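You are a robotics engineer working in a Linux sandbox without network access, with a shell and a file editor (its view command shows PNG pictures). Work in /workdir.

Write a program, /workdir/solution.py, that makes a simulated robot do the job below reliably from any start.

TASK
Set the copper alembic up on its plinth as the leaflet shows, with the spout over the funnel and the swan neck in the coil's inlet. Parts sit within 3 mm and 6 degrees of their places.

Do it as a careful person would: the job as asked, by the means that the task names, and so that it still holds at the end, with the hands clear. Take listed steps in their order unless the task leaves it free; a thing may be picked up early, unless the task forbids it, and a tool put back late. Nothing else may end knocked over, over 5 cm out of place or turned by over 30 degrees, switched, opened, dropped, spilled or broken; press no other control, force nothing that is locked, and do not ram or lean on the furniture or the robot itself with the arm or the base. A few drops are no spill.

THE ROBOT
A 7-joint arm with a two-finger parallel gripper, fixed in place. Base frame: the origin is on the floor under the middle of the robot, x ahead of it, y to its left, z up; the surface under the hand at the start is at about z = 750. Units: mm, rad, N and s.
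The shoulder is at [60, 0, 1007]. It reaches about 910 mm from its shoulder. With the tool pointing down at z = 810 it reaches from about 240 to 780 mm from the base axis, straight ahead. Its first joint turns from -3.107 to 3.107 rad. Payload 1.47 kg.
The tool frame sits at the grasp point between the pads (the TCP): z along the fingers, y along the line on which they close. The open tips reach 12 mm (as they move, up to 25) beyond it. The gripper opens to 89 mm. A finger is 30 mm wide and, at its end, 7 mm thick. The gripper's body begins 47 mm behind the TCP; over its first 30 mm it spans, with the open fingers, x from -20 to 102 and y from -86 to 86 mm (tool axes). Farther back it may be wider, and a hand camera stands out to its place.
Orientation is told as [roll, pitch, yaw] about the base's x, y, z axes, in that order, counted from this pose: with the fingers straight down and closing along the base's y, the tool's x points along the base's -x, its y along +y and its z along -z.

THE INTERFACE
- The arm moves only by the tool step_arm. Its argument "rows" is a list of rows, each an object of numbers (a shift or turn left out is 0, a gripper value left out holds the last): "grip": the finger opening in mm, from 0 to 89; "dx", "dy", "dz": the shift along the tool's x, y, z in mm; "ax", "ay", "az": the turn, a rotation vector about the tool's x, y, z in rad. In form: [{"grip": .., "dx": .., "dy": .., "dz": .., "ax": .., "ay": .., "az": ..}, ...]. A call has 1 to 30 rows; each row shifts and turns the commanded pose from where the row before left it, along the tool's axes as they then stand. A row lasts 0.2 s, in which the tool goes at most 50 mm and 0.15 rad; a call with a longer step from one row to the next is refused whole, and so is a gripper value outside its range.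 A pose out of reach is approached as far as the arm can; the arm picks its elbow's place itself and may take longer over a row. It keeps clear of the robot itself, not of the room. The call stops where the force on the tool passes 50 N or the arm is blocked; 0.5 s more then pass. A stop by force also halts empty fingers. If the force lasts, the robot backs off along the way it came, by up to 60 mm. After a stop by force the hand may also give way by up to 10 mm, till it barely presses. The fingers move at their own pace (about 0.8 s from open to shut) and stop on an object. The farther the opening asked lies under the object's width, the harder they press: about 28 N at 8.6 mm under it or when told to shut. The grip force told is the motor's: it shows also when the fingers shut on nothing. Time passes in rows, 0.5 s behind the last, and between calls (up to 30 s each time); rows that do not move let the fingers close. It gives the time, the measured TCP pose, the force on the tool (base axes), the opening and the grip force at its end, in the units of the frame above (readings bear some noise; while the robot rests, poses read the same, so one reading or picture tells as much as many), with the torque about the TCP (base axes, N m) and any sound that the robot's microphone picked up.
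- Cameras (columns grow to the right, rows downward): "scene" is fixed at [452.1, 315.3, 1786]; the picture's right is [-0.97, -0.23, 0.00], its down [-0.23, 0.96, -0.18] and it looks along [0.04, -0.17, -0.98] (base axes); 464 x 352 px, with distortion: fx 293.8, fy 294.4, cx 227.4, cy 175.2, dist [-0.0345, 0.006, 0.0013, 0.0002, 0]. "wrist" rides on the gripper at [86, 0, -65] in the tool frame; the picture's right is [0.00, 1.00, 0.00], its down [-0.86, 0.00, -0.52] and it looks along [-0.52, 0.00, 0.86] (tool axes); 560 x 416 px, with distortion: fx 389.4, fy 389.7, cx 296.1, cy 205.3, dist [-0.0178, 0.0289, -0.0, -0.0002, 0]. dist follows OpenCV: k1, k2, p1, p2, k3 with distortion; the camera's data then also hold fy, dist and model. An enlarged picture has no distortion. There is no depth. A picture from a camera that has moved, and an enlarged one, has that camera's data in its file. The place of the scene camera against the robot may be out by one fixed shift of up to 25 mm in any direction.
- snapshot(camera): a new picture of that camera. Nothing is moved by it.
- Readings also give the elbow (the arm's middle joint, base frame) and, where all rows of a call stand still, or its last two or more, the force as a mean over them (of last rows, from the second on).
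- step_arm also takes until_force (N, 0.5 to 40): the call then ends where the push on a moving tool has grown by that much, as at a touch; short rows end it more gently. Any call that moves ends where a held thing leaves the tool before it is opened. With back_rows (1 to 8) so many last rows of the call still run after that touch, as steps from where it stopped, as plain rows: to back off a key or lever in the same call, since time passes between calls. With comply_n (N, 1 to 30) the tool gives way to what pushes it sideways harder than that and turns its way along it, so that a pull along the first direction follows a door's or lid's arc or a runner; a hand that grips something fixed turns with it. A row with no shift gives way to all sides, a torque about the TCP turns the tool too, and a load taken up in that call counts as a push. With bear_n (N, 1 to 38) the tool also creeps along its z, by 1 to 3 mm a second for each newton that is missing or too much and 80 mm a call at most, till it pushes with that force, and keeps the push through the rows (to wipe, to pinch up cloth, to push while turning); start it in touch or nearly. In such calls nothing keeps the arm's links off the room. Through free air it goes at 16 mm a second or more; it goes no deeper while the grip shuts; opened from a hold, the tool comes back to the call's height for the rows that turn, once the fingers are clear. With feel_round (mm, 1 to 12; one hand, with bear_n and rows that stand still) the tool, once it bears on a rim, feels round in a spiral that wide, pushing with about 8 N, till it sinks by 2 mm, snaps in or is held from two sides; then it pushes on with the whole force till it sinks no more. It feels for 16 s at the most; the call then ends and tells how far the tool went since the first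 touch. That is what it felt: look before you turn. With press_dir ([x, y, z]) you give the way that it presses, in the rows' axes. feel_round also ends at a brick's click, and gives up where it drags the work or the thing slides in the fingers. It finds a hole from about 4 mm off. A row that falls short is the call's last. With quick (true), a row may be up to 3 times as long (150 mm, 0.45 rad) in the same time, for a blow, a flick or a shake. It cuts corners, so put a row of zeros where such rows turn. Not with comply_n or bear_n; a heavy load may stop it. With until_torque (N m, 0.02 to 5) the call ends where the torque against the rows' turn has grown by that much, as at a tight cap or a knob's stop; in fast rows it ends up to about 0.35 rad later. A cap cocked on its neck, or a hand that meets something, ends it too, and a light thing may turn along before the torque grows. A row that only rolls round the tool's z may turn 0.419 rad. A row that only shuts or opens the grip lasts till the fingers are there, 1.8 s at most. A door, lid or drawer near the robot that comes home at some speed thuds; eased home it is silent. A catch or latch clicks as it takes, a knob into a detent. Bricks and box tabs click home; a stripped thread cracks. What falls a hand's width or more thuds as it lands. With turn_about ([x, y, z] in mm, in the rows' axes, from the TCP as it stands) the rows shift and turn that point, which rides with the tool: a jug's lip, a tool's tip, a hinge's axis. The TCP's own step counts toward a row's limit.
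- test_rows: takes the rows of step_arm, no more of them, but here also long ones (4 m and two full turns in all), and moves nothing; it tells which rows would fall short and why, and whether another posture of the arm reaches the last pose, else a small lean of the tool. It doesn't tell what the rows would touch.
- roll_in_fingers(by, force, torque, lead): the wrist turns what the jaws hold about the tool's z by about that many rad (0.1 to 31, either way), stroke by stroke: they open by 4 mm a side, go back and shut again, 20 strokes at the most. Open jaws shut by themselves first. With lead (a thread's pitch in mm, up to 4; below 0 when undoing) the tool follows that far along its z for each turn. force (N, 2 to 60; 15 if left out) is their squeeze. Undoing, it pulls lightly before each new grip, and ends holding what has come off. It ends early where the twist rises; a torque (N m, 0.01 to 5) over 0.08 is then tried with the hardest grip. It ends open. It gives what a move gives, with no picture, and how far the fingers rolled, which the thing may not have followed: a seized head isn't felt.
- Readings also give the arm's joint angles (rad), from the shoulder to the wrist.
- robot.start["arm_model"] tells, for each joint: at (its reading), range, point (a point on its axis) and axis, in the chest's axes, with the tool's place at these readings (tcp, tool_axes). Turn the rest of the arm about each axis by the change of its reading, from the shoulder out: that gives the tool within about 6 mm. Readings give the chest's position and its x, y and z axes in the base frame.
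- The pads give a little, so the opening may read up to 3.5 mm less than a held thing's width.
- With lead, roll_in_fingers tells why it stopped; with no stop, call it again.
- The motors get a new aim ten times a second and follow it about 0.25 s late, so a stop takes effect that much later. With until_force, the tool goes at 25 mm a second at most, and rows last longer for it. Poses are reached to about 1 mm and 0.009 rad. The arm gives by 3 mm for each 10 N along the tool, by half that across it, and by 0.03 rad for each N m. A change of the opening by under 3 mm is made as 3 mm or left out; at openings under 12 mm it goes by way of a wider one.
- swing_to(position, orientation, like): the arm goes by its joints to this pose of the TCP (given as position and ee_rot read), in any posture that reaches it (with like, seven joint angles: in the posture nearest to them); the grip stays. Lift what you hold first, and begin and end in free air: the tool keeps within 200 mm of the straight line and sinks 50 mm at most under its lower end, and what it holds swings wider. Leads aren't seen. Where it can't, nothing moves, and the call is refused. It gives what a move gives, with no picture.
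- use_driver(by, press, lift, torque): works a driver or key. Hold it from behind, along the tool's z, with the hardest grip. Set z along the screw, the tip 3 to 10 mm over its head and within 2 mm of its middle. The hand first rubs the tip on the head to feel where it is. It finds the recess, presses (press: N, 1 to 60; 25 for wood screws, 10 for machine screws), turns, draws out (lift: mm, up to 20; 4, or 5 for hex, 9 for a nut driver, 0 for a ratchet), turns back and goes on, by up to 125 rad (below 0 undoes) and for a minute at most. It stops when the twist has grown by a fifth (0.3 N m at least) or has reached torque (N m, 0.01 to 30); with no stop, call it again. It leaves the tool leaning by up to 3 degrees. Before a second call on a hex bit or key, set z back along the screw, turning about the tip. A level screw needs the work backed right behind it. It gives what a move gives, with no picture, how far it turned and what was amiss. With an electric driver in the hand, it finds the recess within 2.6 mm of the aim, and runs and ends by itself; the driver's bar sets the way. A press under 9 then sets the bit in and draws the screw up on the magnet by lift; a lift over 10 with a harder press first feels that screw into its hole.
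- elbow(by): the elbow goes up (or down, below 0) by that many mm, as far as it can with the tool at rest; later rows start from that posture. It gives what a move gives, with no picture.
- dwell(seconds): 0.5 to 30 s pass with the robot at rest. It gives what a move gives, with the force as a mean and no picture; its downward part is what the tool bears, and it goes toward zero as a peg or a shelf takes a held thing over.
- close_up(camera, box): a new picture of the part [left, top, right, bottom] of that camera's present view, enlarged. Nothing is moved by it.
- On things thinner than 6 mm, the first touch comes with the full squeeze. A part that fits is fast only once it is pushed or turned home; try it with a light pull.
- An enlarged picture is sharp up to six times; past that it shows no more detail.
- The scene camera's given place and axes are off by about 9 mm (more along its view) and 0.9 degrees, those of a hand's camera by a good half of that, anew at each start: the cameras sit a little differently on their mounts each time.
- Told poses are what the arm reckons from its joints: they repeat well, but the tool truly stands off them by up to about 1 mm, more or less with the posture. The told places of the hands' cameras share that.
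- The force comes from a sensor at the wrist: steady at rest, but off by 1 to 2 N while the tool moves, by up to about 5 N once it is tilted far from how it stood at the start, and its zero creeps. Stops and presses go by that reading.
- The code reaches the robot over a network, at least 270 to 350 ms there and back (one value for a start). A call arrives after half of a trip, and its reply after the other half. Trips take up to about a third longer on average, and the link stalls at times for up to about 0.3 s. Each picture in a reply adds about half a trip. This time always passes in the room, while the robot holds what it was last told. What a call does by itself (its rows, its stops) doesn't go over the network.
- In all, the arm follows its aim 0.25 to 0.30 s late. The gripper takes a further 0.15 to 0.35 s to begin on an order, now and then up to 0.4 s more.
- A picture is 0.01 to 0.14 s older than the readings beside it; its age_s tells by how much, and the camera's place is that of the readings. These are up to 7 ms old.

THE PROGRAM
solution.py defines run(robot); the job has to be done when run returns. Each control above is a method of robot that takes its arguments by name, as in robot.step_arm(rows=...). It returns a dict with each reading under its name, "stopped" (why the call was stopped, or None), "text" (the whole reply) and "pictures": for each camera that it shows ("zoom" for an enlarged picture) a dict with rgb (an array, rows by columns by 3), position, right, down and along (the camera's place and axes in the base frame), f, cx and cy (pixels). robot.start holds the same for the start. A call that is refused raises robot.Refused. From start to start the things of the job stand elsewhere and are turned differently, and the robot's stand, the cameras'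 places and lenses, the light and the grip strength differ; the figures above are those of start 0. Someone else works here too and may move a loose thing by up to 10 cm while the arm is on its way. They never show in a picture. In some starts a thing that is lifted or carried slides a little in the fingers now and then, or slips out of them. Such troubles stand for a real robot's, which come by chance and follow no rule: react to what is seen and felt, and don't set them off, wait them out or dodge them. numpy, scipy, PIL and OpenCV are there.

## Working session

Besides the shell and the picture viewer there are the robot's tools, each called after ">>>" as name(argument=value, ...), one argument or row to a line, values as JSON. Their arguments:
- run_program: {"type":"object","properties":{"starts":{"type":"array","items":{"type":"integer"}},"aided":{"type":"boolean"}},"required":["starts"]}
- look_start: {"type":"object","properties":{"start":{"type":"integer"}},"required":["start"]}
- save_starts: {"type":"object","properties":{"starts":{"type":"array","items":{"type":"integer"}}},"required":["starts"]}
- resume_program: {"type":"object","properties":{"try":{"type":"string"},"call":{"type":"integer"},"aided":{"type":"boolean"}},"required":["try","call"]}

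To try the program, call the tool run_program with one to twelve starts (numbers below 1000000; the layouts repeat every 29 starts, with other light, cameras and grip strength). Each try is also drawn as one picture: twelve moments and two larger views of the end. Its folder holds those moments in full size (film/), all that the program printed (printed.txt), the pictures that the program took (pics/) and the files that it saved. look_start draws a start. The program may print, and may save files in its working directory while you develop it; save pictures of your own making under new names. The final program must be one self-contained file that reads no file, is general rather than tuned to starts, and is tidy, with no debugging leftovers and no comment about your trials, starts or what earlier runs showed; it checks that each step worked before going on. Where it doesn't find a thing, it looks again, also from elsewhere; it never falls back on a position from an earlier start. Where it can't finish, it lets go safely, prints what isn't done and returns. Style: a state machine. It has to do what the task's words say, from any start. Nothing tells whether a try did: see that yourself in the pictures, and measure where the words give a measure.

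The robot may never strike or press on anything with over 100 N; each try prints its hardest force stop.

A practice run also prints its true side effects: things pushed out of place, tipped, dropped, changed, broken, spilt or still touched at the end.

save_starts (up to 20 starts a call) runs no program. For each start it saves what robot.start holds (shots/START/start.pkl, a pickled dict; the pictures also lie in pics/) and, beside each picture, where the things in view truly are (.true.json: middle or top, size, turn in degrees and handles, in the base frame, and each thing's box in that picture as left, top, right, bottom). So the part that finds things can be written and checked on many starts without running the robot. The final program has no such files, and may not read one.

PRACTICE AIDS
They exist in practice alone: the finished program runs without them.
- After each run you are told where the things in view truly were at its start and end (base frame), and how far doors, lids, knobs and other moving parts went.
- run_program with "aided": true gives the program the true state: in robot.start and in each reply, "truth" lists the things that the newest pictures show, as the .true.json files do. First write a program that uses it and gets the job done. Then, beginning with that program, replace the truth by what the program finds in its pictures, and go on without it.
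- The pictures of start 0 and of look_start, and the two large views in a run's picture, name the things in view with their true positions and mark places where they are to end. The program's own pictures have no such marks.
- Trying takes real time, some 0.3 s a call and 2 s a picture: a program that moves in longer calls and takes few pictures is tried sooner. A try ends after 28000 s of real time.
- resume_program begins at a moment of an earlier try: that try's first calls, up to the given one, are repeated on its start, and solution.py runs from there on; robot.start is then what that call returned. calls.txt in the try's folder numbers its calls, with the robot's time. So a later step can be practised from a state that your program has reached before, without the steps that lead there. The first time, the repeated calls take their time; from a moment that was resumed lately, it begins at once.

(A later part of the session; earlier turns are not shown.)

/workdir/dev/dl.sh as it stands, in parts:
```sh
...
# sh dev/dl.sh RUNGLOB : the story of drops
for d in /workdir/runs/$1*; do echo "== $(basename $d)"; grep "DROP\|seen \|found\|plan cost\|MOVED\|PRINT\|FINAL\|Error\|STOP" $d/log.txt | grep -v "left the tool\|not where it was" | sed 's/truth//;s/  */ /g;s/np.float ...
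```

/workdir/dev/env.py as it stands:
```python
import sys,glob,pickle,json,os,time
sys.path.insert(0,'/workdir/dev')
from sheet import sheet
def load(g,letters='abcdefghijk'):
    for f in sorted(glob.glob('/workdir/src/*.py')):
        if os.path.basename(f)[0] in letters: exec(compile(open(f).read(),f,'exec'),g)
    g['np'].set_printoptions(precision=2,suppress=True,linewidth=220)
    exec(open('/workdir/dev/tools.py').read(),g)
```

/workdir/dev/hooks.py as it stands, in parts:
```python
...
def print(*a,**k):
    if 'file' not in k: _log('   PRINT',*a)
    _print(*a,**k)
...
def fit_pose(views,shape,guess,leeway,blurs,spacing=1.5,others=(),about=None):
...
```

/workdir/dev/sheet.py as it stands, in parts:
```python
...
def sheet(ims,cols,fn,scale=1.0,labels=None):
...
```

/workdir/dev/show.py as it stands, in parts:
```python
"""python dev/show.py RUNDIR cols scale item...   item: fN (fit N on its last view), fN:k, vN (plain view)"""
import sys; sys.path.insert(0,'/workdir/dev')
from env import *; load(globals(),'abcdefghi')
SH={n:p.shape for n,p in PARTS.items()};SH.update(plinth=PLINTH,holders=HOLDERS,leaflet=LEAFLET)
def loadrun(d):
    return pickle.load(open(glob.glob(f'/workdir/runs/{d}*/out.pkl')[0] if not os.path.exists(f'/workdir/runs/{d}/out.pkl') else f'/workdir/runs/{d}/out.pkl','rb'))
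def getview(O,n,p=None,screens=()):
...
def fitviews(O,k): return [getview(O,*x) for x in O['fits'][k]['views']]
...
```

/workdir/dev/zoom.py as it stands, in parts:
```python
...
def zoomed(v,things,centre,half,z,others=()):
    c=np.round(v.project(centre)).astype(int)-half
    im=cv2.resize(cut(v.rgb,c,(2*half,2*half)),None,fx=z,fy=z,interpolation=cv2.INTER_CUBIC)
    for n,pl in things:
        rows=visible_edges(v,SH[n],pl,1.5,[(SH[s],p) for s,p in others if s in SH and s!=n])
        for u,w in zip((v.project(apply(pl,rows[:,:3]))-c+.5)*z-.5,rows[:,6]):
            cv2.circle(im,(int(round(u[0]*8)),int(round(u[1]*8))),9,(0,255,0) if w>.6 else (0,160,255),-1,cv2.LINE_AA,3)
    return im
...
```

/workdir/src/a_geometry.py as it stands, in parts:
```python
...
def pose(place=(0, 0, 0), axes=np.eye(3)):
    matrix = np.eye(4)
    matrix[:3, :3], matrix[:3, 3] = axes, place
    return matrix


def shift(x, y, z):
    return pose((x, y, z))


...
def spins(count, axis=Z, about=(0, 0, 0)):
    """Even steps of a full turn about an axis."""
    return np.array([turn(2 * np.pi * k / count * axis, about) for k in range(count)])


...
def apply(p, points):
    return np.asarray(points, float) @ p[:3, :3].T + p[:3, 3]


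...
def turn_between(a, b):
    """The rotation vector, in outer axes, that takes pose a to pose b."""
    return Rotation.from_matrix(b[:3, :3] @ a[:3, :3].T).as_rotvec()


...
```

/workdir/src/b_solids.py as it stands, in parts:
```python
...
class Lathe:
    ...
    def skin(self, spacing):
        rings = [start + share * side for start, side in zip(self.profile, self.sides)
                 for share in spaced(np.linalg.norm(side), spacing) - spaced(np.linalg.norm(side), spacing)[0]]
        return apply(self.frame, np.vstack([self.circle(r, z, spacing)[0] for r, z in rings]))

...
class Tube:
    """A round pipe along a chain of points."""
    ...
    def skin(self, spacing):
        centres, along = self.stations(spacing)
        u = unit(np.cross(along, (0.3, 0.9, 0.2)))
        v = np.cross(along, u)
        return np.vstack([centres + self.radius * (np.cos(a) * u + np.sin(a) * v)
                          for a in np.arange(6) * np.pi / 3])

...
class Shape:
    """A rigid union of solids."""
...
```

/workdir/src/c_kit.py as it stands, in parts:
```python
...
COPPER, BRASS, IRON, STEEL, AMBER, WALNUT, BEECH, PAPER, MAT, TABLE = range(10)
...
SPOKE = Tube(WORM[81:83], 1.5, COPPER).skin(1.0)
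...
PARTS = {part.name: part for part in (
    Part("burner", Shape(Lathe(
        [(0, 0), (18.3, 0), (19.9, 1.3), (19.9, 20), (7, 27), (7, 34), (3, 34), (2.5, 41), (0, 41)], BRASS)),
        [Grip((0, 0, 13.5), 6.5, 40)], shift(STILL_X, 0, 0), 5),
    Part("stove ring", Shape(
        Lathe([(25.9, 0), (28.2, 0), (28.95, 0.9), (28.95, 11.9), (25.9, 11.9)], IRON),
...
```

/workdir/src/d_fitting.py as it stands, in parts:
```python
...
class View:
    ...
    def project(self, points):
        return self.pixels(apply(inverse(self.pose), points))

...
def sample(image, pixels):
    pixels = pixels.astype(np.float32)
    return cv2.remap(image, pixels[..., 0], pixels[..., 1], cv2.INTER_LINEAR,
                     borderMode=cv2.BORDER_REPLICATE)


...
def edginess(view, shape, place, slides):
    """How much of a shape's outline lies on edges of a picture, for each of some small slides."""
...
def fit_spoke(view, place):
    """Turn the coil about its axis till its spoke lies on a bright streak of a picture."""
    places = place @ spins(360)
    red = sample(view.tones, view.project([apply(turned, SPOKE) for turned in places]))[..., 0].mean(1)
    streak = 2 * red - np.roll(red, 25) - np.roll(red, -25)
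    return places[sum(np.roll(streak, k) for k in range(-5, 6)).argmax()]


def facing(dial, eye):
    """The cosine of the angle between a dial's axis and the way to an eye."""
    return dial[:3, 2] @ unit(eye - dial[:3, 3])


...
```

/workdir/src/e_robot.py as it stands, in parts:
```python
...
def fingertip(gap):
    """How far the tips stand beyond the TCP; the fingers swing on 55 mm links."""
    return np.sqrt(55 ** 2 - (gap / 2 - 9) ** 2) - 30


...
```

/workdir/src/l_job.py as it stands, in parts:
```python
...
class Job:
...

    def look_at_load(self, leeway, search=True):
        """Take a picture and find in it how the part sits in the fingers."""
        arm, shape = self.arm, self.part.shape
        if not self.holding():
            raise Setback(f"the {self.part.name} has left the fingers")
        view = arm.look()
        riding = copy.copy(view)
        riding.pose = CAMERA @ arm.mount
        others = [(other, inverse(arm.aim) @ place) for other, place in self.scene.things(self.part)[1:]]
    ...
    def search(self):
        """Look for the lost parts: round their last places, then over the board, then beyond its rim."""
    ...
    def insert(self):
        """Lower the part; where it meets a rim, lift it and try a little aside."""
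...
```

```bash
cd /workdir && cat > dev/x20.py <<'EOF'
import sys,re; sys.path.insert(0,'/workdir/dev')
from show import *
for d in sorted(glob.glob('/workdir/runs/0[12]*_start*')):
    if not os.path.exists(d+'/log.txt') or not os.path.exists(d+'/out.pkl'): continue
    L=open(d+'/log.txt').read()
    if 'GRASP coil' not in L or 'truth[' not in L: continue
    try: O=pickle.load(open(d+'/out.pkl','rb'))
    except Exception as e: continue
    if 'fits' not in O: continue
    for name in ('coil','bucket'):
        i=L.index('GRASP '+name)
        seen=re.findall(r'seen truth\[.*?\] y(\S+) t(\S+) err\[.*?\] myyaw(\S+)',L[:i])
        gap=re.search(r'grip 0 gap (\S+) force (\S+)',L[i:]); pl=re.search(r'placed.*?\] y(\S+) t(\S+) err\[.*?\] myyaw(\S+)',L[i:])
        F=[f for f in O['fits'] if f['name']==name and 'look_at_load' in f['chain']]
        if not(F and seen and pl): continue
        y=F[0]['place'][1,:3]
        e0=float(seen[-1][0])-float(seen[-1][2]);e1=float(pl[1])-float(pl[3])
        print(name,os.path.basename(d),f"az {np.degrees(np.arctan2(y[1],y[0]))%180:.0f} err before {e0:.0f} after {e1:.0f} gap {gap[1]} force {gap[2]}")
EOF
python dev/x20.py | sort
```

```text
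bucket 017_start1 az 150 err before 0 after 0 gap 56.8 force 27.0
bucket 018_start1 az 150 err before 0 after 0 gap 56.8 force 26.3
bucket 018_start2 az 165 err before 0 after 0 gap 55.4 force 27.7
bucket 018_start6 az 75 err before 0 after 0 gap 55.2 force 27.5
bucket 019_start209 az 75 err before 0 after 0 gap 55.1 force 27.3
bucket 019_start217 az 45 err before 1 after 0 gap 55.2 force 20.3
bucket 019_start218 az 90 err before -2 after -1 gap 56.7 force 23.8
bucket 019_start226 az 15 err before 0 after 0 gap 55.3 force 19.5
bucket 019_start229 az 90 err before 0 after 0 gap 56.7 force 27.8
bucket 022_start206 az 15 err before 0 after 0 gap 55.1 force 27.8
bucket 022_start210 az 15 err before -1 after 0 gap 55.1 force 27.7
bucket 022_start216 az 165 err before 0 after 0 gap 55.2 force 27.2
bucket 022_start221 az 165 err before 0 after 0 gap 54.8 force 24.1
bucket 022_start222 az 90 err before 0 after 0 gap 56.8 force 28.1
bucket 022_start228 az 165 err before 0 after 0 gap 55.2 force 27.4
bucket 022_start230 az 165 err before -58 after -57 gap 55.9 force 25.2
coil 017_start1 az 45 err before -15 after -19 gap 15.1 force 26.6
coil 018_start1 az 60 err before -3 after -6 gap 15.1 force 26.9
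coil 018_start2 az 15 err before -4 after -9 gap 14.8 force 27.6
coil 018_start6 az 120 err before -6 after -5 gap 15.6 force 27.9
coil 019_start209 az 120 err before -1 after 1 gap 15.6 force 28.1
coil 019_start217 az 30 err before -1 after 0 gap 15.6 force 20.5
coil 019_start218 az 60 err before 1 after 1 gap 15.7 force 24.2
coil 019_start226 az 164 err before 2 after 4 gap 14.8 force 19.5
coil 019_start229 az 180 err before 3 after 3 gap 16.1 force 27.6
coil 022_start206 az 15 err before 0 after 0 gap 15.5 force 28.0
coil 022_start210 az 120 err before 1 after 7 gap 14.8 force 28.0
coil 022_start216 az 120 err before 2 after 5 gap 15.2 force 28.1
coil 022_start221 az 15 err before 2 after 1 gap 15.7 force 24.1
coil 022_start222 az 179 err before 3 after 2 gap 16.1 force 27.9
coil 022_start228 az 89 err before 1 after 1 gap 16.1 force 27.9
coil 022_start230 az 0 err before 0 after -1 gap 16.1 force 26.3
```

```bash
cd /workdir && cat > dev/x21.py <<'EOF'
import sys,re; sys.path.insert(0,'/workdir/dev')
from show import *
name=sys.argv[1]
for d in sorted(glob.glob('/workdir/runs/02*_start*')+glob.glob('/workdir/runs/019*_start*')):
    if not os.path.exists(d+'/out.pkl'): continue
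    O=pickle.load(open(d+'/out.pkl','rb'))
    ks=[k for k,f in enumerate(O['fits']) if f['name']==name and 'look_at_load' in f['chain'] and '<genexpr>' not in f['chain']]
    if len(ks)<3: continue
    out=[]
    for k in ks[:3]:
        F=O['fits'][k];v=fitviews(O,k)[0];oth=[(SH[s],p) for s,p in F['others'] if s in SH]
        g=O['fits'][ks[0]]['guess']
        r=[]
        for lee,bl in (((.7,.4,.7,.01,.02,.01),(2.5,1.2,.6,.35)),((.7,.4,.7,.015,.07,.015),(2.5,1.2,.6,.35))):
            pl,fit=fit_pose([v],SH[name],g,lee,bl,1.5,oth,about=np.array([0,0,14.]))
            r.append(f"{fit.support:.2f} x{fit.values[0]:4.1f} z{fit.values[2]:4.1f} p{np.degrees(fit.values[4]):4.1f}")
        out.append(' > '.join(r))
    print(os.path.basename(d)[4:],' | '.join(out))
EOF
python dev/x21.py "swan neck"
```

```text
start209 0.85 x-0.4 z-0.0 p-0.2 > 0.84 x-0.4 z-0.0 p-0.3 | 0.74 x-0.3 z-0.0 p-0.3 > 0.74 x-0.4 z-0.0 p-0.4 | 0.74 x-0.3 z 0.0 p-0.3 > 0.75 x-0.3 z-0.0 p-0.4
start217 0.77 x-0.5 z 0.0 p-0.3 > 0.77 x-0.5 z-0.0 p-0.3 | 0.68 x-0.2 z 0.1 p-1.3 > 0.67 x-0.2 z-0.1 p-1.8 | 0.70 x-0.2 z 0.1 p-1.3 > 0.70 x-0.2 z-0.1 p-1.9
start218 0.77 x-0.5 z 0.2 p-0.2 > 0.77 x-0.5 z 0.1 p-0.2 | 0.68 x 0.2 z 0.4 p-1.9 > 0.69 x-0.0 z-0.1 p-2.8 | 0.68 x 0.2 z 0.4 p-1.8 > 0.70 x 0.0 z-0.1 p-2.8
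start226 0.76 x-0.3 z 0.1 p-0.2 > 0.76 x-0.3 z 0.0 p-0.2 | 0.66 x-0.3 z 0.1 p-0.2 > 0.66 x-0.3 z 0.1 p-0.2 | 0.66 x-0.3 z 0.1 p-0.2 > 0.66 x-0.3 z 0.1 p-0.2
start229 0.77 x-0.7 z-0.1 p-0.4 > 0.75 x-0.7 z-0.2 p-0.6 | 0.73 x-0.7 z-0.2 p-0.5 > 0.73 x-0.6 z-0.2 p-0.6 | 0.69 x-0.6 z-0.1 p-0.3 > 0.70 x-0.6 z-0.1 p-0.3
start206 0.79 x-0.5 z-0.2 p-0.3 > 0.78 x-0.5 z-0.2 p-0.3 | 0.61 x 0.6 z 0.3 p-0.7 > 0.68 x 0.2 z-0.1 p-4.2 | 0.60 x 0.6 z 0.3 p-0.7 > 0.67 x 0.2 z-0.1 p-4.2
start210 0.77 x-0.3 z 0.0 p-0.4 > 0.77 x-0.3 z-0.0 p-0.5 | 0.62 x 0.7 z 0.2 p-1.4 > 0.64 x 0.4 z-0.3 p-2.5 | 0.64 x 0.9 z 0.1 p-1.0 > 0.59 x 0.5 z-0.3 p-2.4
start216 0.80 x-0.3 z 0.2 p 0.2 > 0.80 x-0.3 z 0.2 p 0.3 | 0.72 x-0.2 z 0.1 p 0.2 > 0.73 x-0.2 z 0.1 p 0.3 | 0.74 x-0.2 z 0.1 p 0.2 > 0.75 x-0.2 z 0.1 p 0.3
start221 0.79 x-0.2 z 0.2 p-0.2 > 0.80 x-0.2 z 0.2 p-0.3 | 0.67 x 0.3 z 0.5 p-1.6 > 0.68 x 0.2 z 0.0 p-3.4 | 0.68 x 0.2 z 0.4 p-2.1 > 0.70 x 0.2 z 0.0 p-3.3
start222 0.75 x-0.6 z 0.1 p-0.1 > 0.76 x-0.6 z 0.1 p-0.2 | 0.69 x-0.5 z 0.0 p-0.0 > 0.69 x-0.5 z 0.0 p-0.0 | 0.69 x-0.6 z 0.0 p-0.1 > 0.69 x-0.6 z 0.0 p-0.1
start228 0.78 x-0.3 z 0.1 p-0.0 > 0.78 x-0.3 z 0.1 p-0.1 | 0.70 x-0.2 z 0.0 p 0.0 > 0.70 x-0.2 z 0.0 p 0.0 | 0.69 x-0.2 z 0.0 p 0.0 > 0.69 x-0.2 z 0.0 p-0.1
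start230 0.74 x-0.4 z 0.0 p-0.2 > 0.74 x-0.4 z-0.0 p-0.3 | 0.63 x-0.4 z 0.1 p-0.1 > 0.64 x-0.4 z 0.0 p-0.1 | 0.63 x-0.4 z 0.1 p-0.0 > 0.62 x-0.4 z 0.1 p-0.1
```

```bash
cd /workdir && cat > dev/x21.py <<'EOF'
import sys,re; sys.path.insert(0,'/workdir/dev')
from show import *
R={d:pickle.load(open(d+'/out.pkl','rb')) for d in sorted(glob.glob('/workdir/runs/022*_start*')+glob.glob('/workdir/runs/019*_start*')) if os.path.exists(d+'/out.pkl')}
print(' '*11,' '.join(f"{d[-3:]:>14s}" for d in R))
for name in sys.argv[1:] or PARTS:
  rows=[[],[]]
  for d,O in R.items():
    ks=[k for k,f in enumerate(O['fits']) if f['name']==name and 'look_at_load' in f['chain'] and '<genexpr>' not in f['chain']]
    if len(ks)<3:
        for r in rows: r.append(' '*14)
        continue
    k=ks[1]
    F=O['fits'][k];v=fitviews(O,k)[0];oth=[(SH[s],p) for s,p in F['others'] if s in SH]
    g=O['fits'][ks[0]]['place'];gap=F['views'][0][2][0][0]
    for r,lee in zip(rows,((.7,.4,.7,.01,.02,.01),(1.,.4,1.,.012,.07,.012))):
        pl,fit=fit_pose([v],SH[name],g,lee,(2.5,1.2,.6,.35),1.5,oth,about=np.array([0,0,fingertip(gap)-9]))
        r.append(f"{100*fit.support:2.0f}{fit.values[0]:4.1f}{fit.values[2]:4.1f}{np.degrees(fit.values[4]):4.1f}")
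  for r in rows: print(f"{name:11s}",'|'.join(r))
EOF
python dev/x21.py
```

```text
                       209            215            217            218            226            229            206            208            210            216            221            222            228            230
burner      72-0.1 0.1-0.1|69 0.0 0.0 0.0|70 0.0 0.0-0.0|63-0.0 0.1 0.3|58 0.1-0.0 0.0|63 0.1 0.1 0.1|65-0.0-0.1-0.1|57 0.1 0.0-0.1|67 0.0 0.0 0.1|70-0.0 0.0-0.0|72 0.1-0.1-0.0|63 0.1-0.0 0.0|69 0.1-0.1 0.0|68 0.1-0.1-0.0
burner      73-0.1 0.1-0.1|69 0.0 0.0 0.0|69 0.0 0.0-0.1|63-0.1 0.2 0.5|59 0.1-0.0 0.0|63 0.1 0.1 0.2|65 0.0-0.2-0.2|57 0.1-0.0-0.1|66 0.0 0.0 0.2|70-0.0 0.0-0.0|71 0.1-0.1-0.0|64 0.1-0.0 0.0|69 0.1-0.1 0.1|68 0.1-0.1-0.0
stove ring  70-0.0 0.0 0.0|67 0.0-0.0-0.1|68 0.0-0.0-0.0|63-0.0 0.0 0.0|61 0.1-0.1-0.0|68-0.2 1.0-0.0|65-0.0 0.1 0.0|61-0.0 0.1 0.0|65 0.0 0.0-0.0|67 0.0 0.1-0.0|65 0.0 0.0-0.0|64-0.0 0.0-0.0|69-0.0-0.0 0.1|66 0.0-0.0 0.2
stove ring  70-0.0 0.0 0.0|67 0.0-0.0-0.1|68 0.0-0.0-0.0|63-0.0 0.0 0.0|61 0.1-0.1-0.0|68-0.2 1.0-0.1|65-0.1 0.1 0.0|61-0.1 0.1 0.0|65 0.0 0.0-0.0|67 0.0 0.1-0.0|65 0.0 0.0-0.0|64-0.0 0.0-0.0|69-0.0-0.0 0.1|66 0.0-0.0 0.2
boiler      79 0.1-0.1 0.1|76 0.1-0.0 0.1|74 0.2-0.2 0.2|68-0.2 0.2-0.6|75 0.2-0.2 0.3|77 0.2-0.2 0.2|74 0.2-0.2 0.2|69 0.2-0.1 0.3|77-0.1 0.2-0.5|76 0.2-0.1 0.1|76 0.1-0.1 0.1|74 0.2-0.2 0.5|77 0.1-0.1 0.1|73 0.1-0.1 0.2
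boiler      79 0.1-0.1 0.1|76 0.1-0.0 0.1|74 0.2-0.2 0.2|68-0.3 0.2-0.8|75 0.2-0.2 0.3|77 0.2-0.2 0.2|74 0.2-0.2 0.2|69 0.2-0.1 0.3|77-0.1 0.2-0.5|76 0.2-0.2 0.1|76 0.2-0.2 0.1|74 0.2-0.2 0.5|77 0.1-0.1 0.1|73 0.1-0.1 0.2
column      82 0.0 0.0 0.1|78-0.0 0.2 0.3| 8 0.0 0.1-0.4|78 0.0 0.1 0.2|75 0.1-0.2-0.0|16-0.7-1.4 1.0|75-0.1 0.3 0.5|80 0.1 0.0 0.1|76-0.0-0.1-0.1|79 1.1 1.9-0.3|78-0.0 0.0-0.1|75 0.1-0.0 0.2|81 0.1-0.1 0.0|73 0.1-0.1 0.0
column      82 0.0 0.0 0.1|78-0.0 0.2 0.4|10 1.2 2.4 6.4|78 0.0 0.1 0.2|75 0.2-0.2-0.0|17-0.7-1.7 1.1|75-0.1 0.4 0.6|80 0.0 0.0 0.2|77-0.0-0.0-0.1|81 1.1 1.9-0.3|78-0.0 0.0-0.1|75 0.1-0.0 0.2|81 0.1-0.1 0.0|73 0.1-0.1 0.0
sieve       79-0.0-0.0 0.1|59 0.1-0.1 0.1|77-0.0 0.0 0.0|58 0.0-0.1 0.0|74 0.2-0.2 0.5|73 0.1 0.0-2.0|73 0.1-0.1 0.2| 2 0.1 0.2-0.2|67 0.1-0.0-0.2|69-0.1 0.1-0.2|79 0.0-0.1-0.1|73 0.2-0.1 0.1|70 0.0-0.1 0.1|72 0.2-0.2 0.3
sieve       79-0.0 0.0 0.1|59 0.1-0.1 0.1|77-0.1 0.0 0.1|58 0.1-0.1 0.0|74 0.3-0.3 0.5|74 0.3-0.1-2.4|73 0.1-0.2 0.2| 9 0.0 0.4-7.2|68 0.1-0.1-0.2|69-0.1 0.1-0.2|79 0.1-0.1-0.2|73 0.2-0.2 0.0|70 0.0-0.1 0.1|72 0.3-0.3 0.3
helmet      79 0.0-0.0-0.2|71 0.1-0.0 0.1|54-0.0-0.4-0.9|70 0.1 0.4 0.3|71 0.3-0.1 0.1|76 0.2-0.1 0.1|70 0.1-0.1 0.0|61 0.0-0.0-0.1|60-1.5-1.4-0.2|71 0.1-0.1-0.0|73 0.1-0.0 0.1|76 0.3-0.1 0.1|77 0.2-0.1 0.0|70 0.0-0.0 0.0
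helmet      79 0.0 0.0-0.9|72 0.1 0.0 0.8|54-0.0-0.5-1.3|70-0.1 0.7 0.9|71 0.3-0.1 0.1|75 0.2-0.1 0.1|70 0.2-0.1 0.0|62 0.1-0.1-0.8|63-1.6-1.5-0.4|71 0.1-0.1-0.0|73 0.2-0.1 0.1|76 0.4-0.1 0.2|78 0.2-0.1 0.0|70 0.1-0.0 0.0
pedestal    70-0.0 0.0 0.0|72-0.0-0.0 0.0|69 0.1-0.1-0.0| 3-0.4-0.5 0.1|64-0.0 0.1 0.0| 9 0.2 0.2 0.1|68-0.1 0.1 0.0|              |62 0.0 0.0-0.0|70 0.1 0.1-0.1|70-0.0 0.1 0.0|66-0.0-0.0-0.0|60-0.1 0.0 0.0|70-0.0 0.0 0.0
pedestal    70-0.0 0.0 0.0|72-0.0-0.0 0.0|69 0.1-0.1-0.0| 6-0.1-0.1-5.7|64-0.0 0.1 0.0| 8 0.2 0.2 0.2|69-0.1 0.1 0.0|              |43 0.4-0.8 2.4|70 0.1 0.1-0.1|70-0.0 0.1 0.0|66-0.0-0.0-0.0|60-0.1 0.0 0.0|69-0.0 0.0 0.0
phial       71-0.0 0.1 0.2|74 0.0-0.0 0.1|72-0.0 0.0 0.1|73 0.0 0.1 0.2|72 0.0 0.0 0.2|76 0.0-0.1 0.0|68-0.1 0.2 0.2|              |71-0.2 0.3 0.3|69 0.1-0.1 0.2|72 0.2-0.2 0.1|71 0.4-0.5 0.0|77 0.1-0.1 0.0|71-0.0 0.0 0.0
phial       71-0.1 0.2 0.4|74 0.0-0.0 0.1|73-0.0 0.1 0.2|73 0.0 0.1 0.2|71 0.0 0.1 0.2|75 0.1-0.1 0.0|67-0.1 0.2 0.4|              |71-0.2 0.4 0.4|69 0.2-0.1 0.3|72 0.3-0.3 0.1|71 0.5-0.6 0.1|77 0.2-0.2-0.0|71-0.0 0.0 0.0
funnel      73 0.0-0.1 0.1|              |73 0.1-0.1 0.1|70 0.1-0.1 0.2|58-0.1 0.0-0.0|68-0.1 0.1-0.1|75 0.1 0.0 0.1|              |72-0.2-0.4 2.2|59-0.2 0.4 0.8|67 0.2-0.1 0.2|69 0.1-0.2-0.1|82 0.1-0.1 0.1|64 0.0-0.0-0.0
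funnel      73 0.1-0.1 0.1|              |73 0.1-0.1 0.2|70 0.1-0.2 0.3|57-0.5 0.7 0.9|68-0.1 0.1-0.1|75 0.1-0.0 0.1|              |75-0.1-0.5 2.7|60-0.3 0.5 0.9|68 0.2-0.2 0.6|69 0.2-0.2-0.1|82 0.1-0.0 0.4|66 0.0-0.0 0.1
bucket      76 0.0 0.2 0.3|              |78 0.0 0.0 0.1|71 0.0 0.0 0.1|77 0.1-0.1 0.1|72 0.6 0.5-1.0|82 0.0 0.0 0.0|              |81 0.0-0.0 0.1|71 0.1-0.1-0.0|84 0.1-0.1 0.1|73 0.1 0.0 0.2|84 0.1-0.1 0.0|75 0.1-0.1-0.0
bucket      76 0.0 0.2 0.3|              |78 0.0 0.0 0.1|71 0.0 0.0 0.1|77 0.1-0.1 0.1|72 0.6 0.6-1.0|82 0.0 0.0 0.1|              |81 0.0-0.0 0.1|72 0.1-0.1-0.1|84 0.1-0.1 0.1|73 0.1 0.0 0.2|84 0.1-0.1 0.1|75 0.1-0.1-0.0
coil        60-0.0-0.1 0.1|              |58 0.3-0.3 0.1|55 0.2-0.4 0.1|53 0.3-0.3-0.0|61 0.3-0.2-0.1|59 0.2-0.2-0.0|              |54 0.1 0.1-0.1|55-0.3-0.1-1.5|61 0.2-0.1-0.0|60 0.7-0.5-0.1|54 0.5-0.7-0.5|60 0.3-0.3-0.1
coil        61-0.0-0.1 0.1|              |58 0.4-0.3 0.0|55 0.4-0.6 0.0|53 0.4-0.4-0.1|61 0.4-0.3-0.1|59 0.3-0.2-0.0|              |53 0.1 0.1-0.2|55-0.0-0.2-1.8|61 0.3-0.2-0.0|60 0.8-0.6-0.2|54 0.7-0.9-0.6|60 0.3-0.4-0.1
swan neck   75-0.0-0.0-0.1|              |69 0.3 0.1-1.1|68 0.6 0.3-1.8|66 0.0 0.1 0.0|73 0.0-0.0-0.0|68 0.8 0.5-1.4|              |61 0.8-0.0-1.5|73 0.0 0.0 0.1|70 0.5 0.3-1.5|69 0.0 0.1 0.2|73 0.1-0.0 0.2|70 0.0 0.0 0.1
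swan neck   75-0.0-0.0-0.1|              |69 0.3-0.2-1.5|69 0.4-0.2-2.6|66 0.0 0.1 0.1|74 0.0-0.0-0.0|72 0.5 0.1-3.9|              |63 0.7-0.4-2.1|73 0.0 0.1 0.1|73 0.4-0.1-3.1|69 0.0 0.1 0.3|73 0.1-0.0 0.2|70 0.0 0.0 0.1
thermometer 66 0.0 0.0 0.3|              |51 0.1 0.0 0.3|52-0.0 0.0 0.1|59 0.1 0.0 0.4|58 0.0-0.1-0.1|50-0.0-0.0-0.0|              |64 0.0 0.1 0.6|61 0.1-0.0 0.1|72 0.1 0.0 0.4|51-0.4 0.1-0.0|61 0.1-0.1-0.1|48-0.1 0.1 0.5
thermometer 68 0.1-0.0 0.4|              |51 0.1-0.0 0.5|52-0.1 0.1 0.1|59 0.1-0.0 0.5|58 0.0-0.1-0.3|50-0.0-0.1-0.0|              |65 0.0 0.1 0.8|62 0.1-0.1 0.4|72 0.2-0.0 0.6|53-0.6 0.2-0.1|62 0.2-0.2-0.0|49-0.0 0.1 1.2
```

```bash
cd /workdir && for p in burner "stove ring" boiler column sieve helmet pedestal phial funnel bucket coil "swan neck" thermometer; do echo -n "$p: "; cat runs/019*/log.txt runs/022*/log.txt | grep "check  *$p" | sed 's/.*sup //;s/ n.*//' | sort | tr '\n' ' '; echo; done; for p in burner "stove ring" boiler column sieve helmet pedestal phial funnel bucket coil "swan neck" thermometer; do echo -n "$p: "; cat runs/019*/log.txt runs/022*/log.txt | grep "grasp  *$p" | sed 's/.*sup //;s/ n.*//' | sort | tr '\n' ' '; echo; done
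```

```text
burner: 0.64 0.66 0.69 0.69 0.69 0.70 0.70 0.71 0.71 0.72 0.72 0.73 0.74 0.77 
stove ring: 0.58 0.60 0.62 0.62 0.63 0.63 0.65 0.66 0.66 0.67 0.68 0.68 0.68 0.68 
boiler: 0.61 0.65 0.67 0.70 0.71 0.71 0.71 0.72 0.72 0.73 0.73 0.73 0.74 0.76 
column: 0.64 0.67 0.68 0.69 0.73 0.74 0.76 0.78 0.78 0.81 0.81 0.82 0.82 0.85 
sieve: 0.13 0.32 0.36 0.43 0.45 0.49 0.50 0.51 0.53 0.55 0.55 0.56 0.58 0.59 0.59 0.60 0.61 0.63 
helmet: 0.31 0.35 0.61 0.66 0.66 0.68 0.69 0.69 0.69 0.69 0.69 0.70 0.71 0.71 0.74 0.74 0.78 
pedestal: 0.65 0.66 0.69 0.71 0.71 0.72 0.72 0.73 0.74 0.76 0.77 0.77 0.80 
phial: 0.61 0.62 0.66 0.67 0.69 0.69 0.69 0.69 0.70 0.70 0.72 0.73 0.74 
funnel: 0.75 0.82 0.83 0.83 0.86 0.86 0.87 0.87 0.88 0.89 0.90 0.93 
bucket: 0.67 0.68 0.71 0.72 0.73 0.75 0.76 0.77 0.80 0.81 0.82 0.84 
coil: 0.39 0.43 0.45 0.45 0.45 0.46 0.47 0.48 0.50 0.50 0.53 0.53 
swan neck: 0.52 0.54 0.57 0.58 0.58 0.60 0.60 0.60 0.61 0.61 0.62 0.64 
thermometer: 0.53 0.54 0.57 0.58 0.58 0.59 0.59 0.61 0.61 0.61 0.61 0.62 0.63 0.64 0.64 0.64 0.64 0.65 0.66 0.68 0.68 0.70 0.72 0.73 0.75 
burner: 0.65 0.66 0.66 0.68 0.74 0.74 0.75 0.76 0.76 0.77 0.77 0.78 0.78 0.79 
stove ring: 0.11 0.62 0.62 0.65 0.66 0.66 0.68 0.68 0.68 0.68 0.70 0.70 0.71 0.72 0.72 0.75 
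boiler: 0.59 0.63 0.69 0.71 0.72 0.74 0.76 0.76 0.77 0.77 0.77 0.77 0.78 0.78 0.79 
column: 0.58 0.69 0.70 0.71 0.73 0.74 0.75 0.76 0.76 0.77 0.78 0.79 0.81 0.82 0.83 0.85 
sieve: 0.39 0.43 0.48 0.49 0.49 0.59 0.67 0.70 0.72 0.74 0.74 0.74 0.77 0.77 0.78 0.79 0.79 0.81 0.82 
helmet: 0.51 0.54 0.64 0.67 0.69 0.70 0.70 0.71 0.72 0.73 0.73 0.74 0.74 0.74 0.75 0.76 0.78 
pedestal: 0.66 0.72 0.73 0.75 0.75 0.76 0.76 0.77 0.77 0.78 0.78 0.78 0.79 0.79 0.80 0.80 0.81 
phial: 0.64 0.68 0.68 0.69 0.71 0.72 0.73 0.73 0.76 0.76 0.78 0.80 0.80 
funnel: 0.63 0.63 0.64 0.68 0.69 0.76 0.78 0.83 0.84 0.85 0.86 0.87 0.88 
bucket: 0.67 0.70 0.71 0.77 0.78 0.79 0.79 0.80 0.81 0.82 0.82 0.82 
coil: 0.52 0.54 0.57 0.59 0.59 0.60 0.60 0.60 0.60 0.60 0.61 0.61 
swan neck: 0.73 0.74 0.75 0.75 0.76 0.79 0.79 0.79 0.81 0.82 0.83 0.84 
thermometer: 0.48 0.49 0.50 0.52 0.52 0.54 0.55 0.55 0.57 0.58 0.58 0.61 0.61 0.61 0.61 0.62 0.62 0.63 0.63 0.64 0.64 0.64 0.65 0.65 0.65 0.69 
```

```bash
cd /workdir && cat dev/zoom.py; python dev/zoom.py 022_start208 4 f61:0 f61:1 f76:0 f93 f103:0 f103:1 f105 f97 2>&1 | tail -3
```

```text
"""python dev/zoom.py RUN cols half zoom items... : crops round the fitted thing (or round 'about' for groups), thin overlay"""
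import sys
A=sys.argv[1:]; sys.argv=['x']
exec(open('/workdir/dev/show.py').read().split("if __name__")[0])
def zoomed(v,things,centre,half,z,others=()):
    c=np.round(v.project(centre)).astype(int)-half
    im=cv2.resize(cut(v.rgb,c,(2*half,2*half)),None,fx=z,fy=z,interpolation=cv2.INTER_CUBIC)
    for n,pl in things:
        rows=visible_edges(v,SH[n],pl,1.5,[(SH[s],p) for s,p in others if s in SH and s!=n])
        for u,w in zip((v.project(apply(pl,rows[:,:3]))-c+.5)*z-.5,rows[:,6]):
            cv2.circle(im,(int(round(u[0]*8)),int(round(u[1]*8))),9,(0,255,0) if w>.6 else (0,160,255),-1,cv2.LINE_AA,3)
    return im
if __name__=='__main__':
    O=loadrun(A[0]);ims=[]
    for it in A[4:]:
        k,_,j=it[1:].partition(':');F=O['fits'][int(k)];v=fitviews(O,int(k))[int(j or -1)]
        g=isinstance(F['name'],list)
        th=list(zip(F['name'],F['place'])) if g else [(F['name'],F['place'])]
        ims.append(zoomed(v,th,F['about'] if g else apply(F['place'],SH[F['name']].middle),int(A[2]),int(A[3]),F['others']))
    sheet(ims,int(A[1]),'view/a.png',1,A[4:])
    ims.append(zoomed(v,th,F['about'] if g else apply(F['place'],SH[F['name']].middle),int(A[2]),int(A[3]),F['others']))
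                                                                                       ~~~^^^^^^
ValueError: invalid literal for int() with base 10: 'f61:0'
```

```bash
cd /workdir && python dev/zoom.py 022_start208 4 90 2 f61:0 f61:1 f76:0 f93 f103:0 f103:1 f105 f58:0 2>&1 | tail -3
```

```text
(no output)
```

View /workdir/view/a.png

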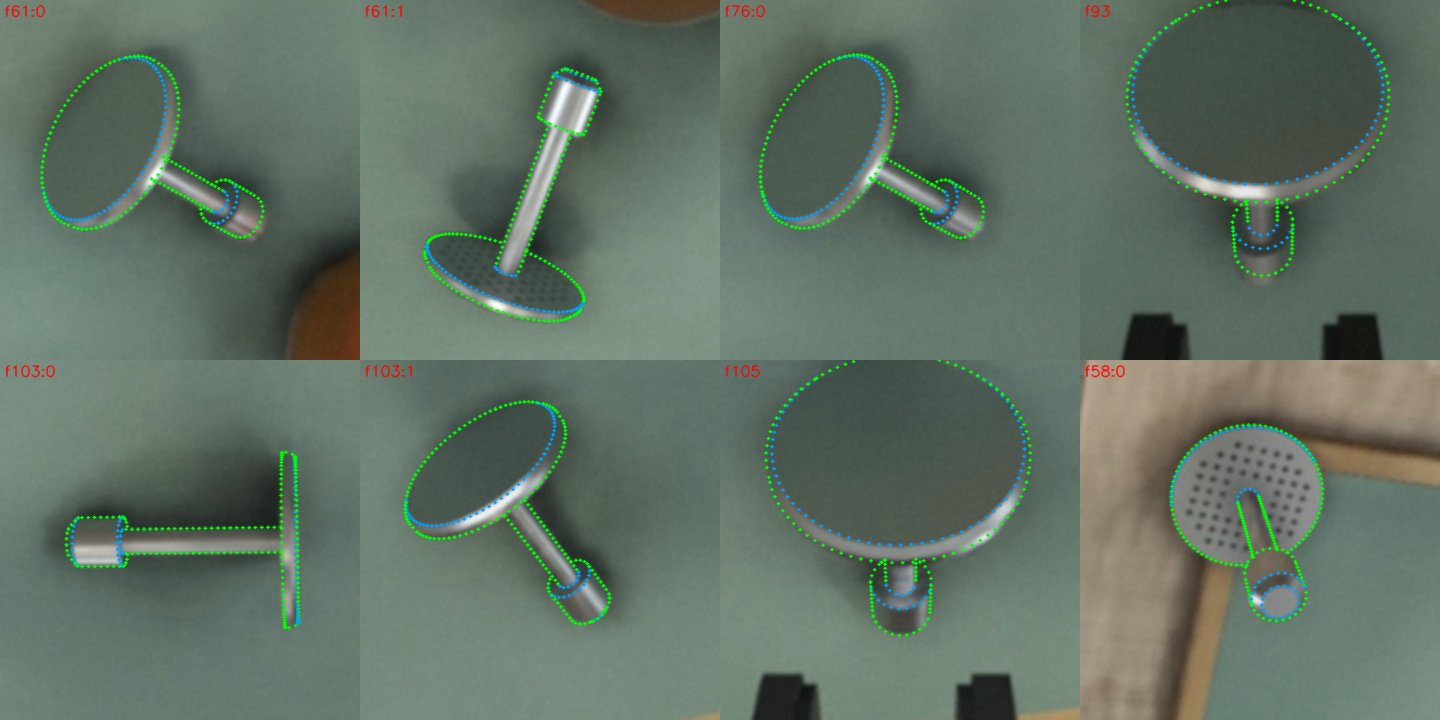

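```bash
cd /workdir && awk '/CHECK thermo/,/SEARCH/' runs/022_start206/log.txt | sed 's/truth//;s/  */ /g;s/np.float64//g' | cut -c1-190 | head -40; sed -n 404,410p runs/022_start206/calls.txt | cut -c1-300; ls runs/022_start206 runs/022_start206/film
```

```text
 763.1 #390 CHECK thermometer
 763.1 #391 fit187 check thermometer v[119] sup 0.68 n 164 d[-0.27 0.71 0.1 ] r[-0.01 -0.01 -0.34]
 763.1 #391 placed off[ 389.29 -44.99 -228.67] misfit[391.62 228.82 120.41] [ 558. -300. 784.] y149.0 t0 err[1.01 1.16 0.41] myyaw150 mytilt0
 763.1 #391 INSPECT thermometer
 773.7 #397 fit188 <genexpr> thermometer v[120, 121] sup 0.69 n 356 d[-0.43 -0.67 -0.41] r[-0.49 0.36 -0.95]
 776.1 #399 fit189 faced thermometer v[120, 121, 122] sup 0.63 n 516 d[-0.07 0.11 0.04] r[-0. -0.28 -0.15]
 776.1 #399 fit190 faced thermometer v[120, 121, 122] sup 0.57 n 583 d[-0.15 -0.05 0.12] r[-0.33 -0.06 -0.2 ]
 776.1 #399 ticks v122 0.3 cos -0.75
 776.1 #399 ticks v122 0.3 cos 0.75
 776.1 #399 plan cost 4.1 w28 lean 1>0 src[ 558.22 -299.71 761.57] tilt 1 dst[603.58 90.26 990.75] tcp[ 0. 0. 49.77]
 776.1 #399 seen [ 558. -300. 784.] y149.0 t0 err[0.51 0.6 0.05] myyaw149 mytilt1
 776.1 #399 GRASP thermometer
 780.3 #402 fit191 grasp thermometer v[123] sup 0.61 n 160 d[0.02 0.1 0.01] r[ 0.06 -0.04 0.05]
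 782.2 #403 feel touched=False left[ 0.76 -0.27 -0.65] df[ 0.2 -0.2 -0.3] 
 784.8 #404 feel touched=False left[ 0.92 -0.16 -0.55] df[-0.4 0.2 0.5] 
 786.2 #405 grip 0 gap 28.1 force 28.6 f[-0.7 0.7 1.4] dz 0.2 q[-0.53 0.56 -0. 1.74 -0.01 0.85 1.59]
 788.1 #407 fit192 look_at_load thermometer v[124] sup 0.63 n 131 d[-0.29 -0.4 -0.34] r[ 0.62 -0.52 -0.08]
 788.1 #407 CARRY thermometer
 788.1 #408 SOUND [[1.0, 0.0, 0.0], [0.0, 1.0, 0.0], [0.0, 0.0, 1.0]] | heard: thud, thud | stopped in row 14: the held thing left the tool; the commanded pose is now the measured o
 796.9 #408 STOP time_s: 796.9
position: [483.1, -163.6, 1055.8]
ee_rot: [0.004, 0.011, 1.57]
ft_force: [-0.4, 0.6, 0.8]
torque: [-0.08, -0.03, 0.0]
finger_gap: 0.0
gripper_force: 23.4
joint angles: [-0.405, -0.089, 0.04, 1.885, -0.009, 1.346, 1.206]
elbow: [85.2, -8.0, 1304.1]
joints allow a turn about the tool's z of: [1.745, -4.189]
chest position: [0.1, 0.1, 1007.1]
chest axes: [[1.0, 0.0, 0.0], [0.0, 1.0, 0.0
 796.9 #408 !! Setback('the arm stopped: stopped in row 14: the held thing left the tool; the commanded pose is now the measured one')
 796.9 #408 PRINT carry: the arm stopped: stopped in row 14: the held thing left the tool; the commanded pose is now the measured one
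 796.9 #408 RECOVER thermometer
 796.9 #408 PRINT The thermometer is not where it was.
 796.9 #409 SOUND [[1.0, 0.0, 0.0], [0.0, 1.0, 0.0], [0.0, 0.0, 1.0]] | heard: thud
 799.5 #409 feel touched=False left[-0.17 0.24 0.5 ] df[0. 0.1 0.1] 
 800.5 #410 feel touched=False left[-0.17 0.24 0.5 ] df[ 0.1 -0.2 0. ] 
 800.5 #410 SEARCH thermometer
404 784.8 s step_arm
405 786.2 s step_arm
406 788.1 s step_arm
407 788.5 s snapshot
408 796.9 s step_arm
409 799.5 s step_arm
410 800.5 s step_arm
runs/022_start206:
calls.txt
film
film.png
log.txt
out.pkl
pics
printed.txt
solution.py

runs/022_start206/film:
00_0s.png
01_38s.png
02_87s.png
03_134s.png
04_191s.png
05_238s.png
06_330s.png
07_412s.png
08_570s.png
09_785s.png
10_870s.png
11_1010s.png
```

```bash
cd /workdir && cat > dev/x22.py <<'EOF'
import sys,re; sys.path.insert(0,'/workdir/dev')
from show import *
SPOUT=Tube([(31,0,21.5),(52,0,20),(56,0,18.5)],1.2,BRASS).skin(1.5)
def streak(views,place,rod,mix,apart):
    places=place@spins(360);pts=np.array([apply(t,rod) for t in places])
    tones=np.hstack([np.log(sample(v.tones,v.project(pts)))@mix for v in views])
    s=(tones-np.maximum(np.roll(tones,apart,0),np.roll(tones,-apart,0))).mean(1)
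    s=sum(np.roll(s,k) for k in range(-apart//5,apart//5+1))/(2*(apart//5)+1)
    k=s.argmax(); rest=np.roll(s,-k)[20:-20].max()
    return (k+180)%360-180,s[k],rest
for d in sorted(glob.glob('/workdir/runs/022*_start*')+glob.glob('/workdir/runs/01[89]*_start*')):
    if not os.path.exists(d+'/out.pkl'): continue
    O=pickle.load(open(d+'/out.pkl','rb'));out=[]
    for k,f in enumerate(O['fits']):
        if f['name']=='bucket' and ('locate' in f['chain'] or 'check' in f['chain'] or 'review' in f['chain']) and len(out)<3:
            a,s,r=streak(fitviews(O,k),f['place'],SPOUT,np.array([0,1,-1.]),12)
            out.append(f"{a:4d} {s:.3f}/{r:.3f}")
    for k,f in enumerate(O['fits']):
        if f['name']=='coil' and f['chain'][1]=='locate' and len(out)<4:
            vs=fitviews(O,k);v=max(vs,key=lambda v:facing(f['place']@shift(0,0,46),v.pose[:3,3]))
            a,s,r=streak([v],f['place'],SPOKE,np.array([1.,0,0]),25)
            old=fit_spoke(v,f['place']);o=np.degrees(turn_between(f['place'],old)[2])
            out.append(f"coil {a:4d} {s:.3f}/{r:.3f} old {o:.0f}")
    print(d[-12:],' | '.join(out))
EOF
python dev/x22.py
```

```text
s/018_start1    0 0.166/0.015 |    0 0.171/0.016 |   -1 0.253/0.044 | coil   77 0.046/0.041 old -31
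/018_start12 
s/018_start2   -1 0.205/0.017 |   -1 0.265/0.047 |   28 0.125/0.042 | coil   10 0.200/0.071 old 11
/018_start23 
/018_start26 
s/018_start6   -1 0.101/0.005 |   -2 0.178/0.105 | coil  -95 0.233/0.092 old -92 | coil   -3 0.291/0.007 old -4
019_start209   -1 0.099/0.006 |   -1 0.185/0.135 |   -2 0.098/0.016 | coil    0 0.262/0.007 old 0
019_start215 
019_start217   -1 0.203/0.015 |    0 0.295/0.082 | -124 0.019/0.018 | coil    1 0.403/-0.004 old 1
019_start218   -1 0.110/0.023 |   10 0.066/0.008 |   28 0.097/0.025 | coil    0 0.266/-0.010 old 1
019_start226   -1 0.113/0.013 |    0 0.179/0.081 |   38 0.020/0.013 | coil    1 0.313/-0.015 old 1
019_start229    0 0.282/0.023 |    0 0.160/0.084 |   39 0.027/0.022 | coil    0 0.250/0.008 old 0
022_start206   -1 0.157/0.011 |    0 0.223/0.089 | coil    0 0.291/-0.017 old 0 | coil    0 0.291/-0.017 old 0
022_start208 
022_start210    0 0.107/0.004 |    1 0.168/0.097 | -168 0.076/0.059 | coil    1 0.260/0.011 old 0
022_start216  -23 0.059/0.024 |    0 0.262/0.114 |   -1 0.061/0.017 | coil    1 0.082/0.080 old 1
022_start221    0 0.223/0.030 |    0 0.265/0.046 |   -1 0.093/0.053 | coil    0 0.266/0.011 old 0
022_start222   -1 0.174/0.018 |  131 0.093/0.076 | -122 0.025/0.006 | coil    0 0.285/-0.001 old 1
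022_start228   -1 0.085/0.020 |   -1 0.237/0.051 |   -1 0.089/0.040 | coil   -1 0.224/0.009 old -2
022_start230  -57 0.096/0.023 |  -51 0.075/0.032 |  -57 0.149/0.051 | coil    0 0.260/0.032 old 0
```

```bash
cd /workdir && cat > dev/x23.py <<'EOF'
import sys,re; sys.path.insert(0,'/workdir/dev')
from zoom import *
EOF
cat > dev/x23.py <<'EOF'
import sys
sys.argv=['x']
exec(open('/workdir/dev/zoom.py').read().split("if __name__=='__main__':\n    O=loadrun(A")[0])
ims=[];lab=[]
for d,i in (('022_start216',0),('018_start2',2),('019_start218',2),('019_start226',2),('022_start222',1),('022_start228',0)):
    O=loadrun(d);ks=[k for k,f in enumerate(O['fits']) if f['name']=='bucket' and ('locate' in f['chain'] or 'check' in f['chain'] or 'review' in f['chain'])]
    F=O['fits'][ks[i]]
    for v in fitviews(O,ks[i]):
        ims.append(zoomed(v,[],apply(F['place'],SH['bucket'].middle),120,1.5,[]));lab.append(d)
sheet(ims,4,'view/a.png',1,lab)
EOF
python dev/x23.py
```

```text
(no output)
```

View /workdir/view/a.png

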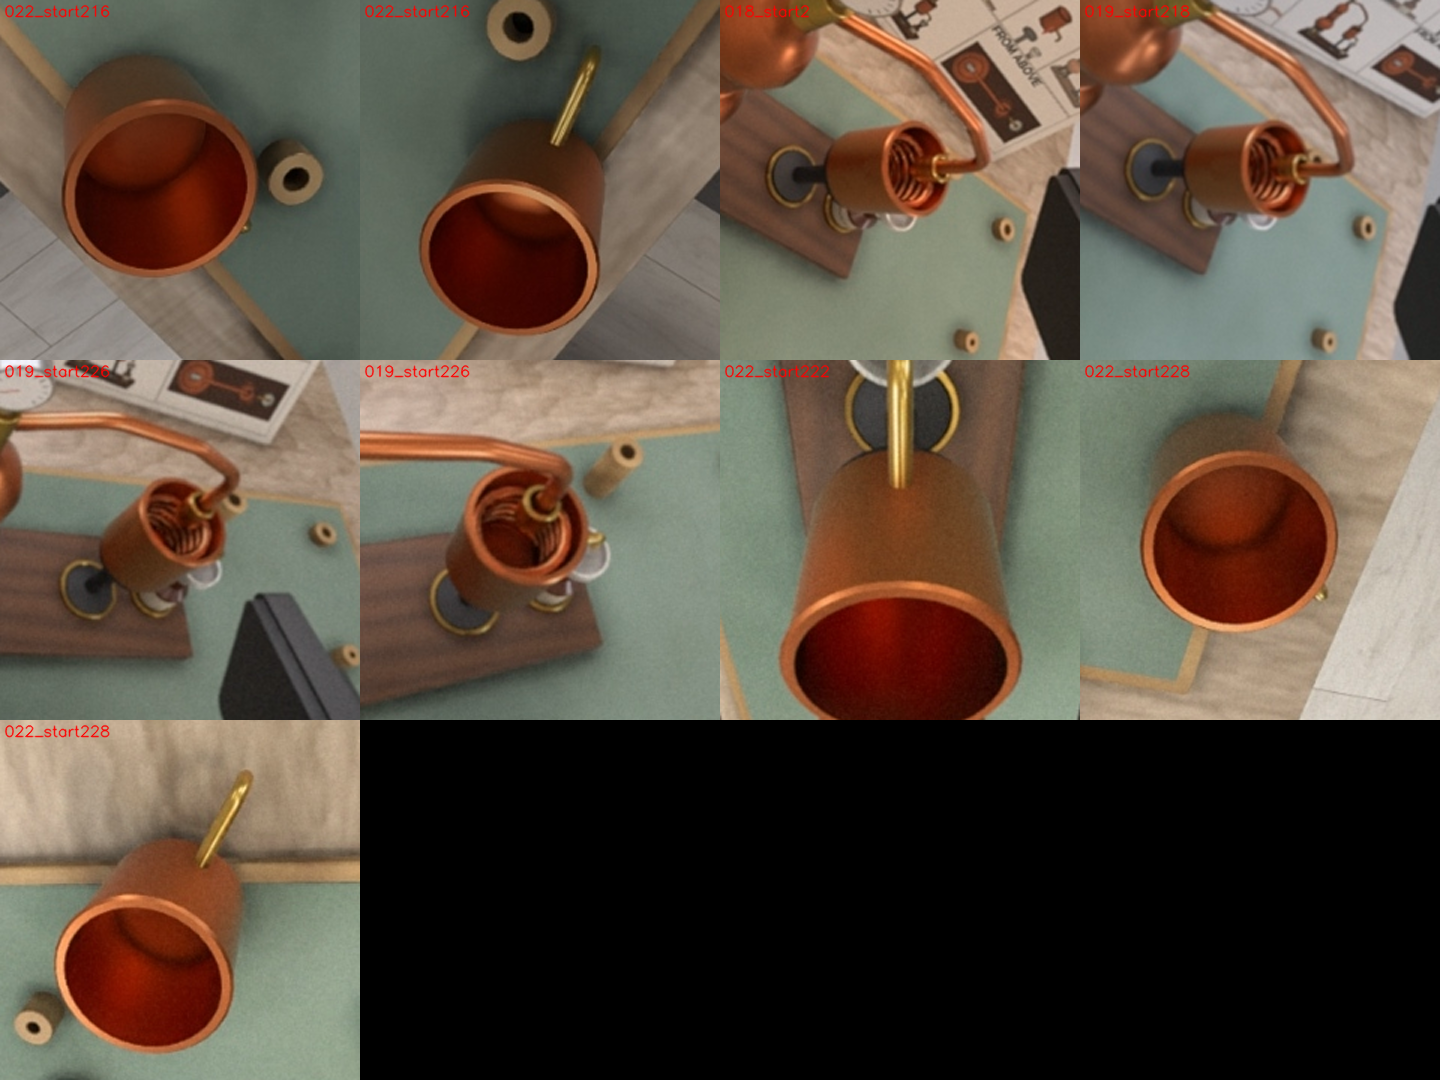

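```bash
cd /workdir && cat > dev/x22.py <<'EOF'
import sys,re; sys.path.insert(0,'/workdir/dev')
from show import *
SPOUT=Shape(PARTS['bucket'].shape.solids[1])
def scan(views,place):
    places=place@spins(180)
    s=np.array([sum(edginess(v,SPOUT,t,np.zeros((1,3))) for v in views) for t in places]).ravel()
    k=s.argmax(); rest=np.roll(s,-k)[8:-8].max()
    return (2*k+180)%360-180,s[k],rest
for d in sorted(glob.glob('/workdir/runs/022*_start*')+glob.glob('/workdir/runs/01[89]*_start*')):
    if not os.path.exists(d+'/out.pkl'): continue
    O=pickle.load(open(d+'/out.pkl','rb'));out=[]
    for k,f in enumerate(O['fits']):
        if f['name']=='bucket' and ('locate' in f['chain'] or 'check' in f['chain'] or 'grasp' in f['chain'][:2]) and len(out)<3:
            t=time.time();a,s,r=scan(fitviews(O,k),f['place'])
            out.append(f"{a:4d} {s:.2f}/{r:.2f} {time.time()-t:.1f}s")
    if out: print(d[-12:],' | '.join(out))
EOF
python dev/x22.py
```

```text
s/018_start1    0 1.55/1.20 0.2s |    0 1.54/1.17 0.2s |    0 0.90/0.53 0.1s
s/018_start2    0 1.72/0.85 0.2s |    0 0.85/0.45 0.1s |    0 0.87/0.59 0.1s
s/018_start6    0 1.23/0.42 0.2s |    0 0.91/0.90 0.1s |    0 0.87/0.80 0.1s
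019_start209    0 1.14/0.41 0.3s |    0 0.90/0.77 0.1s |    0 0.91/0.66 0.1s
019_start217    0 1.73/0.58 0.2s |    0 0.91/0.64 0.1s |    0 0.92/0.66 0.1s
019_start218    0 1.59/0.74 0.2s |   68 0.45/0.35 0.1s |  144 0.25/0.25 0.1s
019_start226    0 1.57/0.91 0.3s |    0 0.84/0.75 0.1s |    0 0.83/0.59 0.1s
019_start229    0 1.85/0.80 0.3s |    0 0.93/0.61 0.1s |    0 0.90/0.48 0.1s
022_start206    0 1.62/0.47 0.2s |    0 0.84/0.51 0.1s |    0 0.88/0.59 0.1s
022_start210    0 1.05/0.57 0.3s |    0 0.87/0.35 0.1s |    0 0.83/0.57 0.1s
022_start216    0 1.26/0.70 0.2s |    0 0.89/0.63 0.1s |    0 0.94/0.70 0.1s
022_start221    0 1.76/0.85 0.3s |    0 0.90/0.57 0.1s |    0 0.90/0.54 0.1s
022_start222    0 1.82/0.75 0.2s |    0 0.93/0.61 0.1s |    0 0.89/0.62 0.1s
022_start228    0 1.26/0.83 0.3s |    0 0.92/0.56 0.1s |    0 0.89/0.55 0.1s
022_start230 -118 1.21/1.07 0.2s |  -56 0.65/0.58 0.1s |  -56 0.71/0.54 0.1s
```

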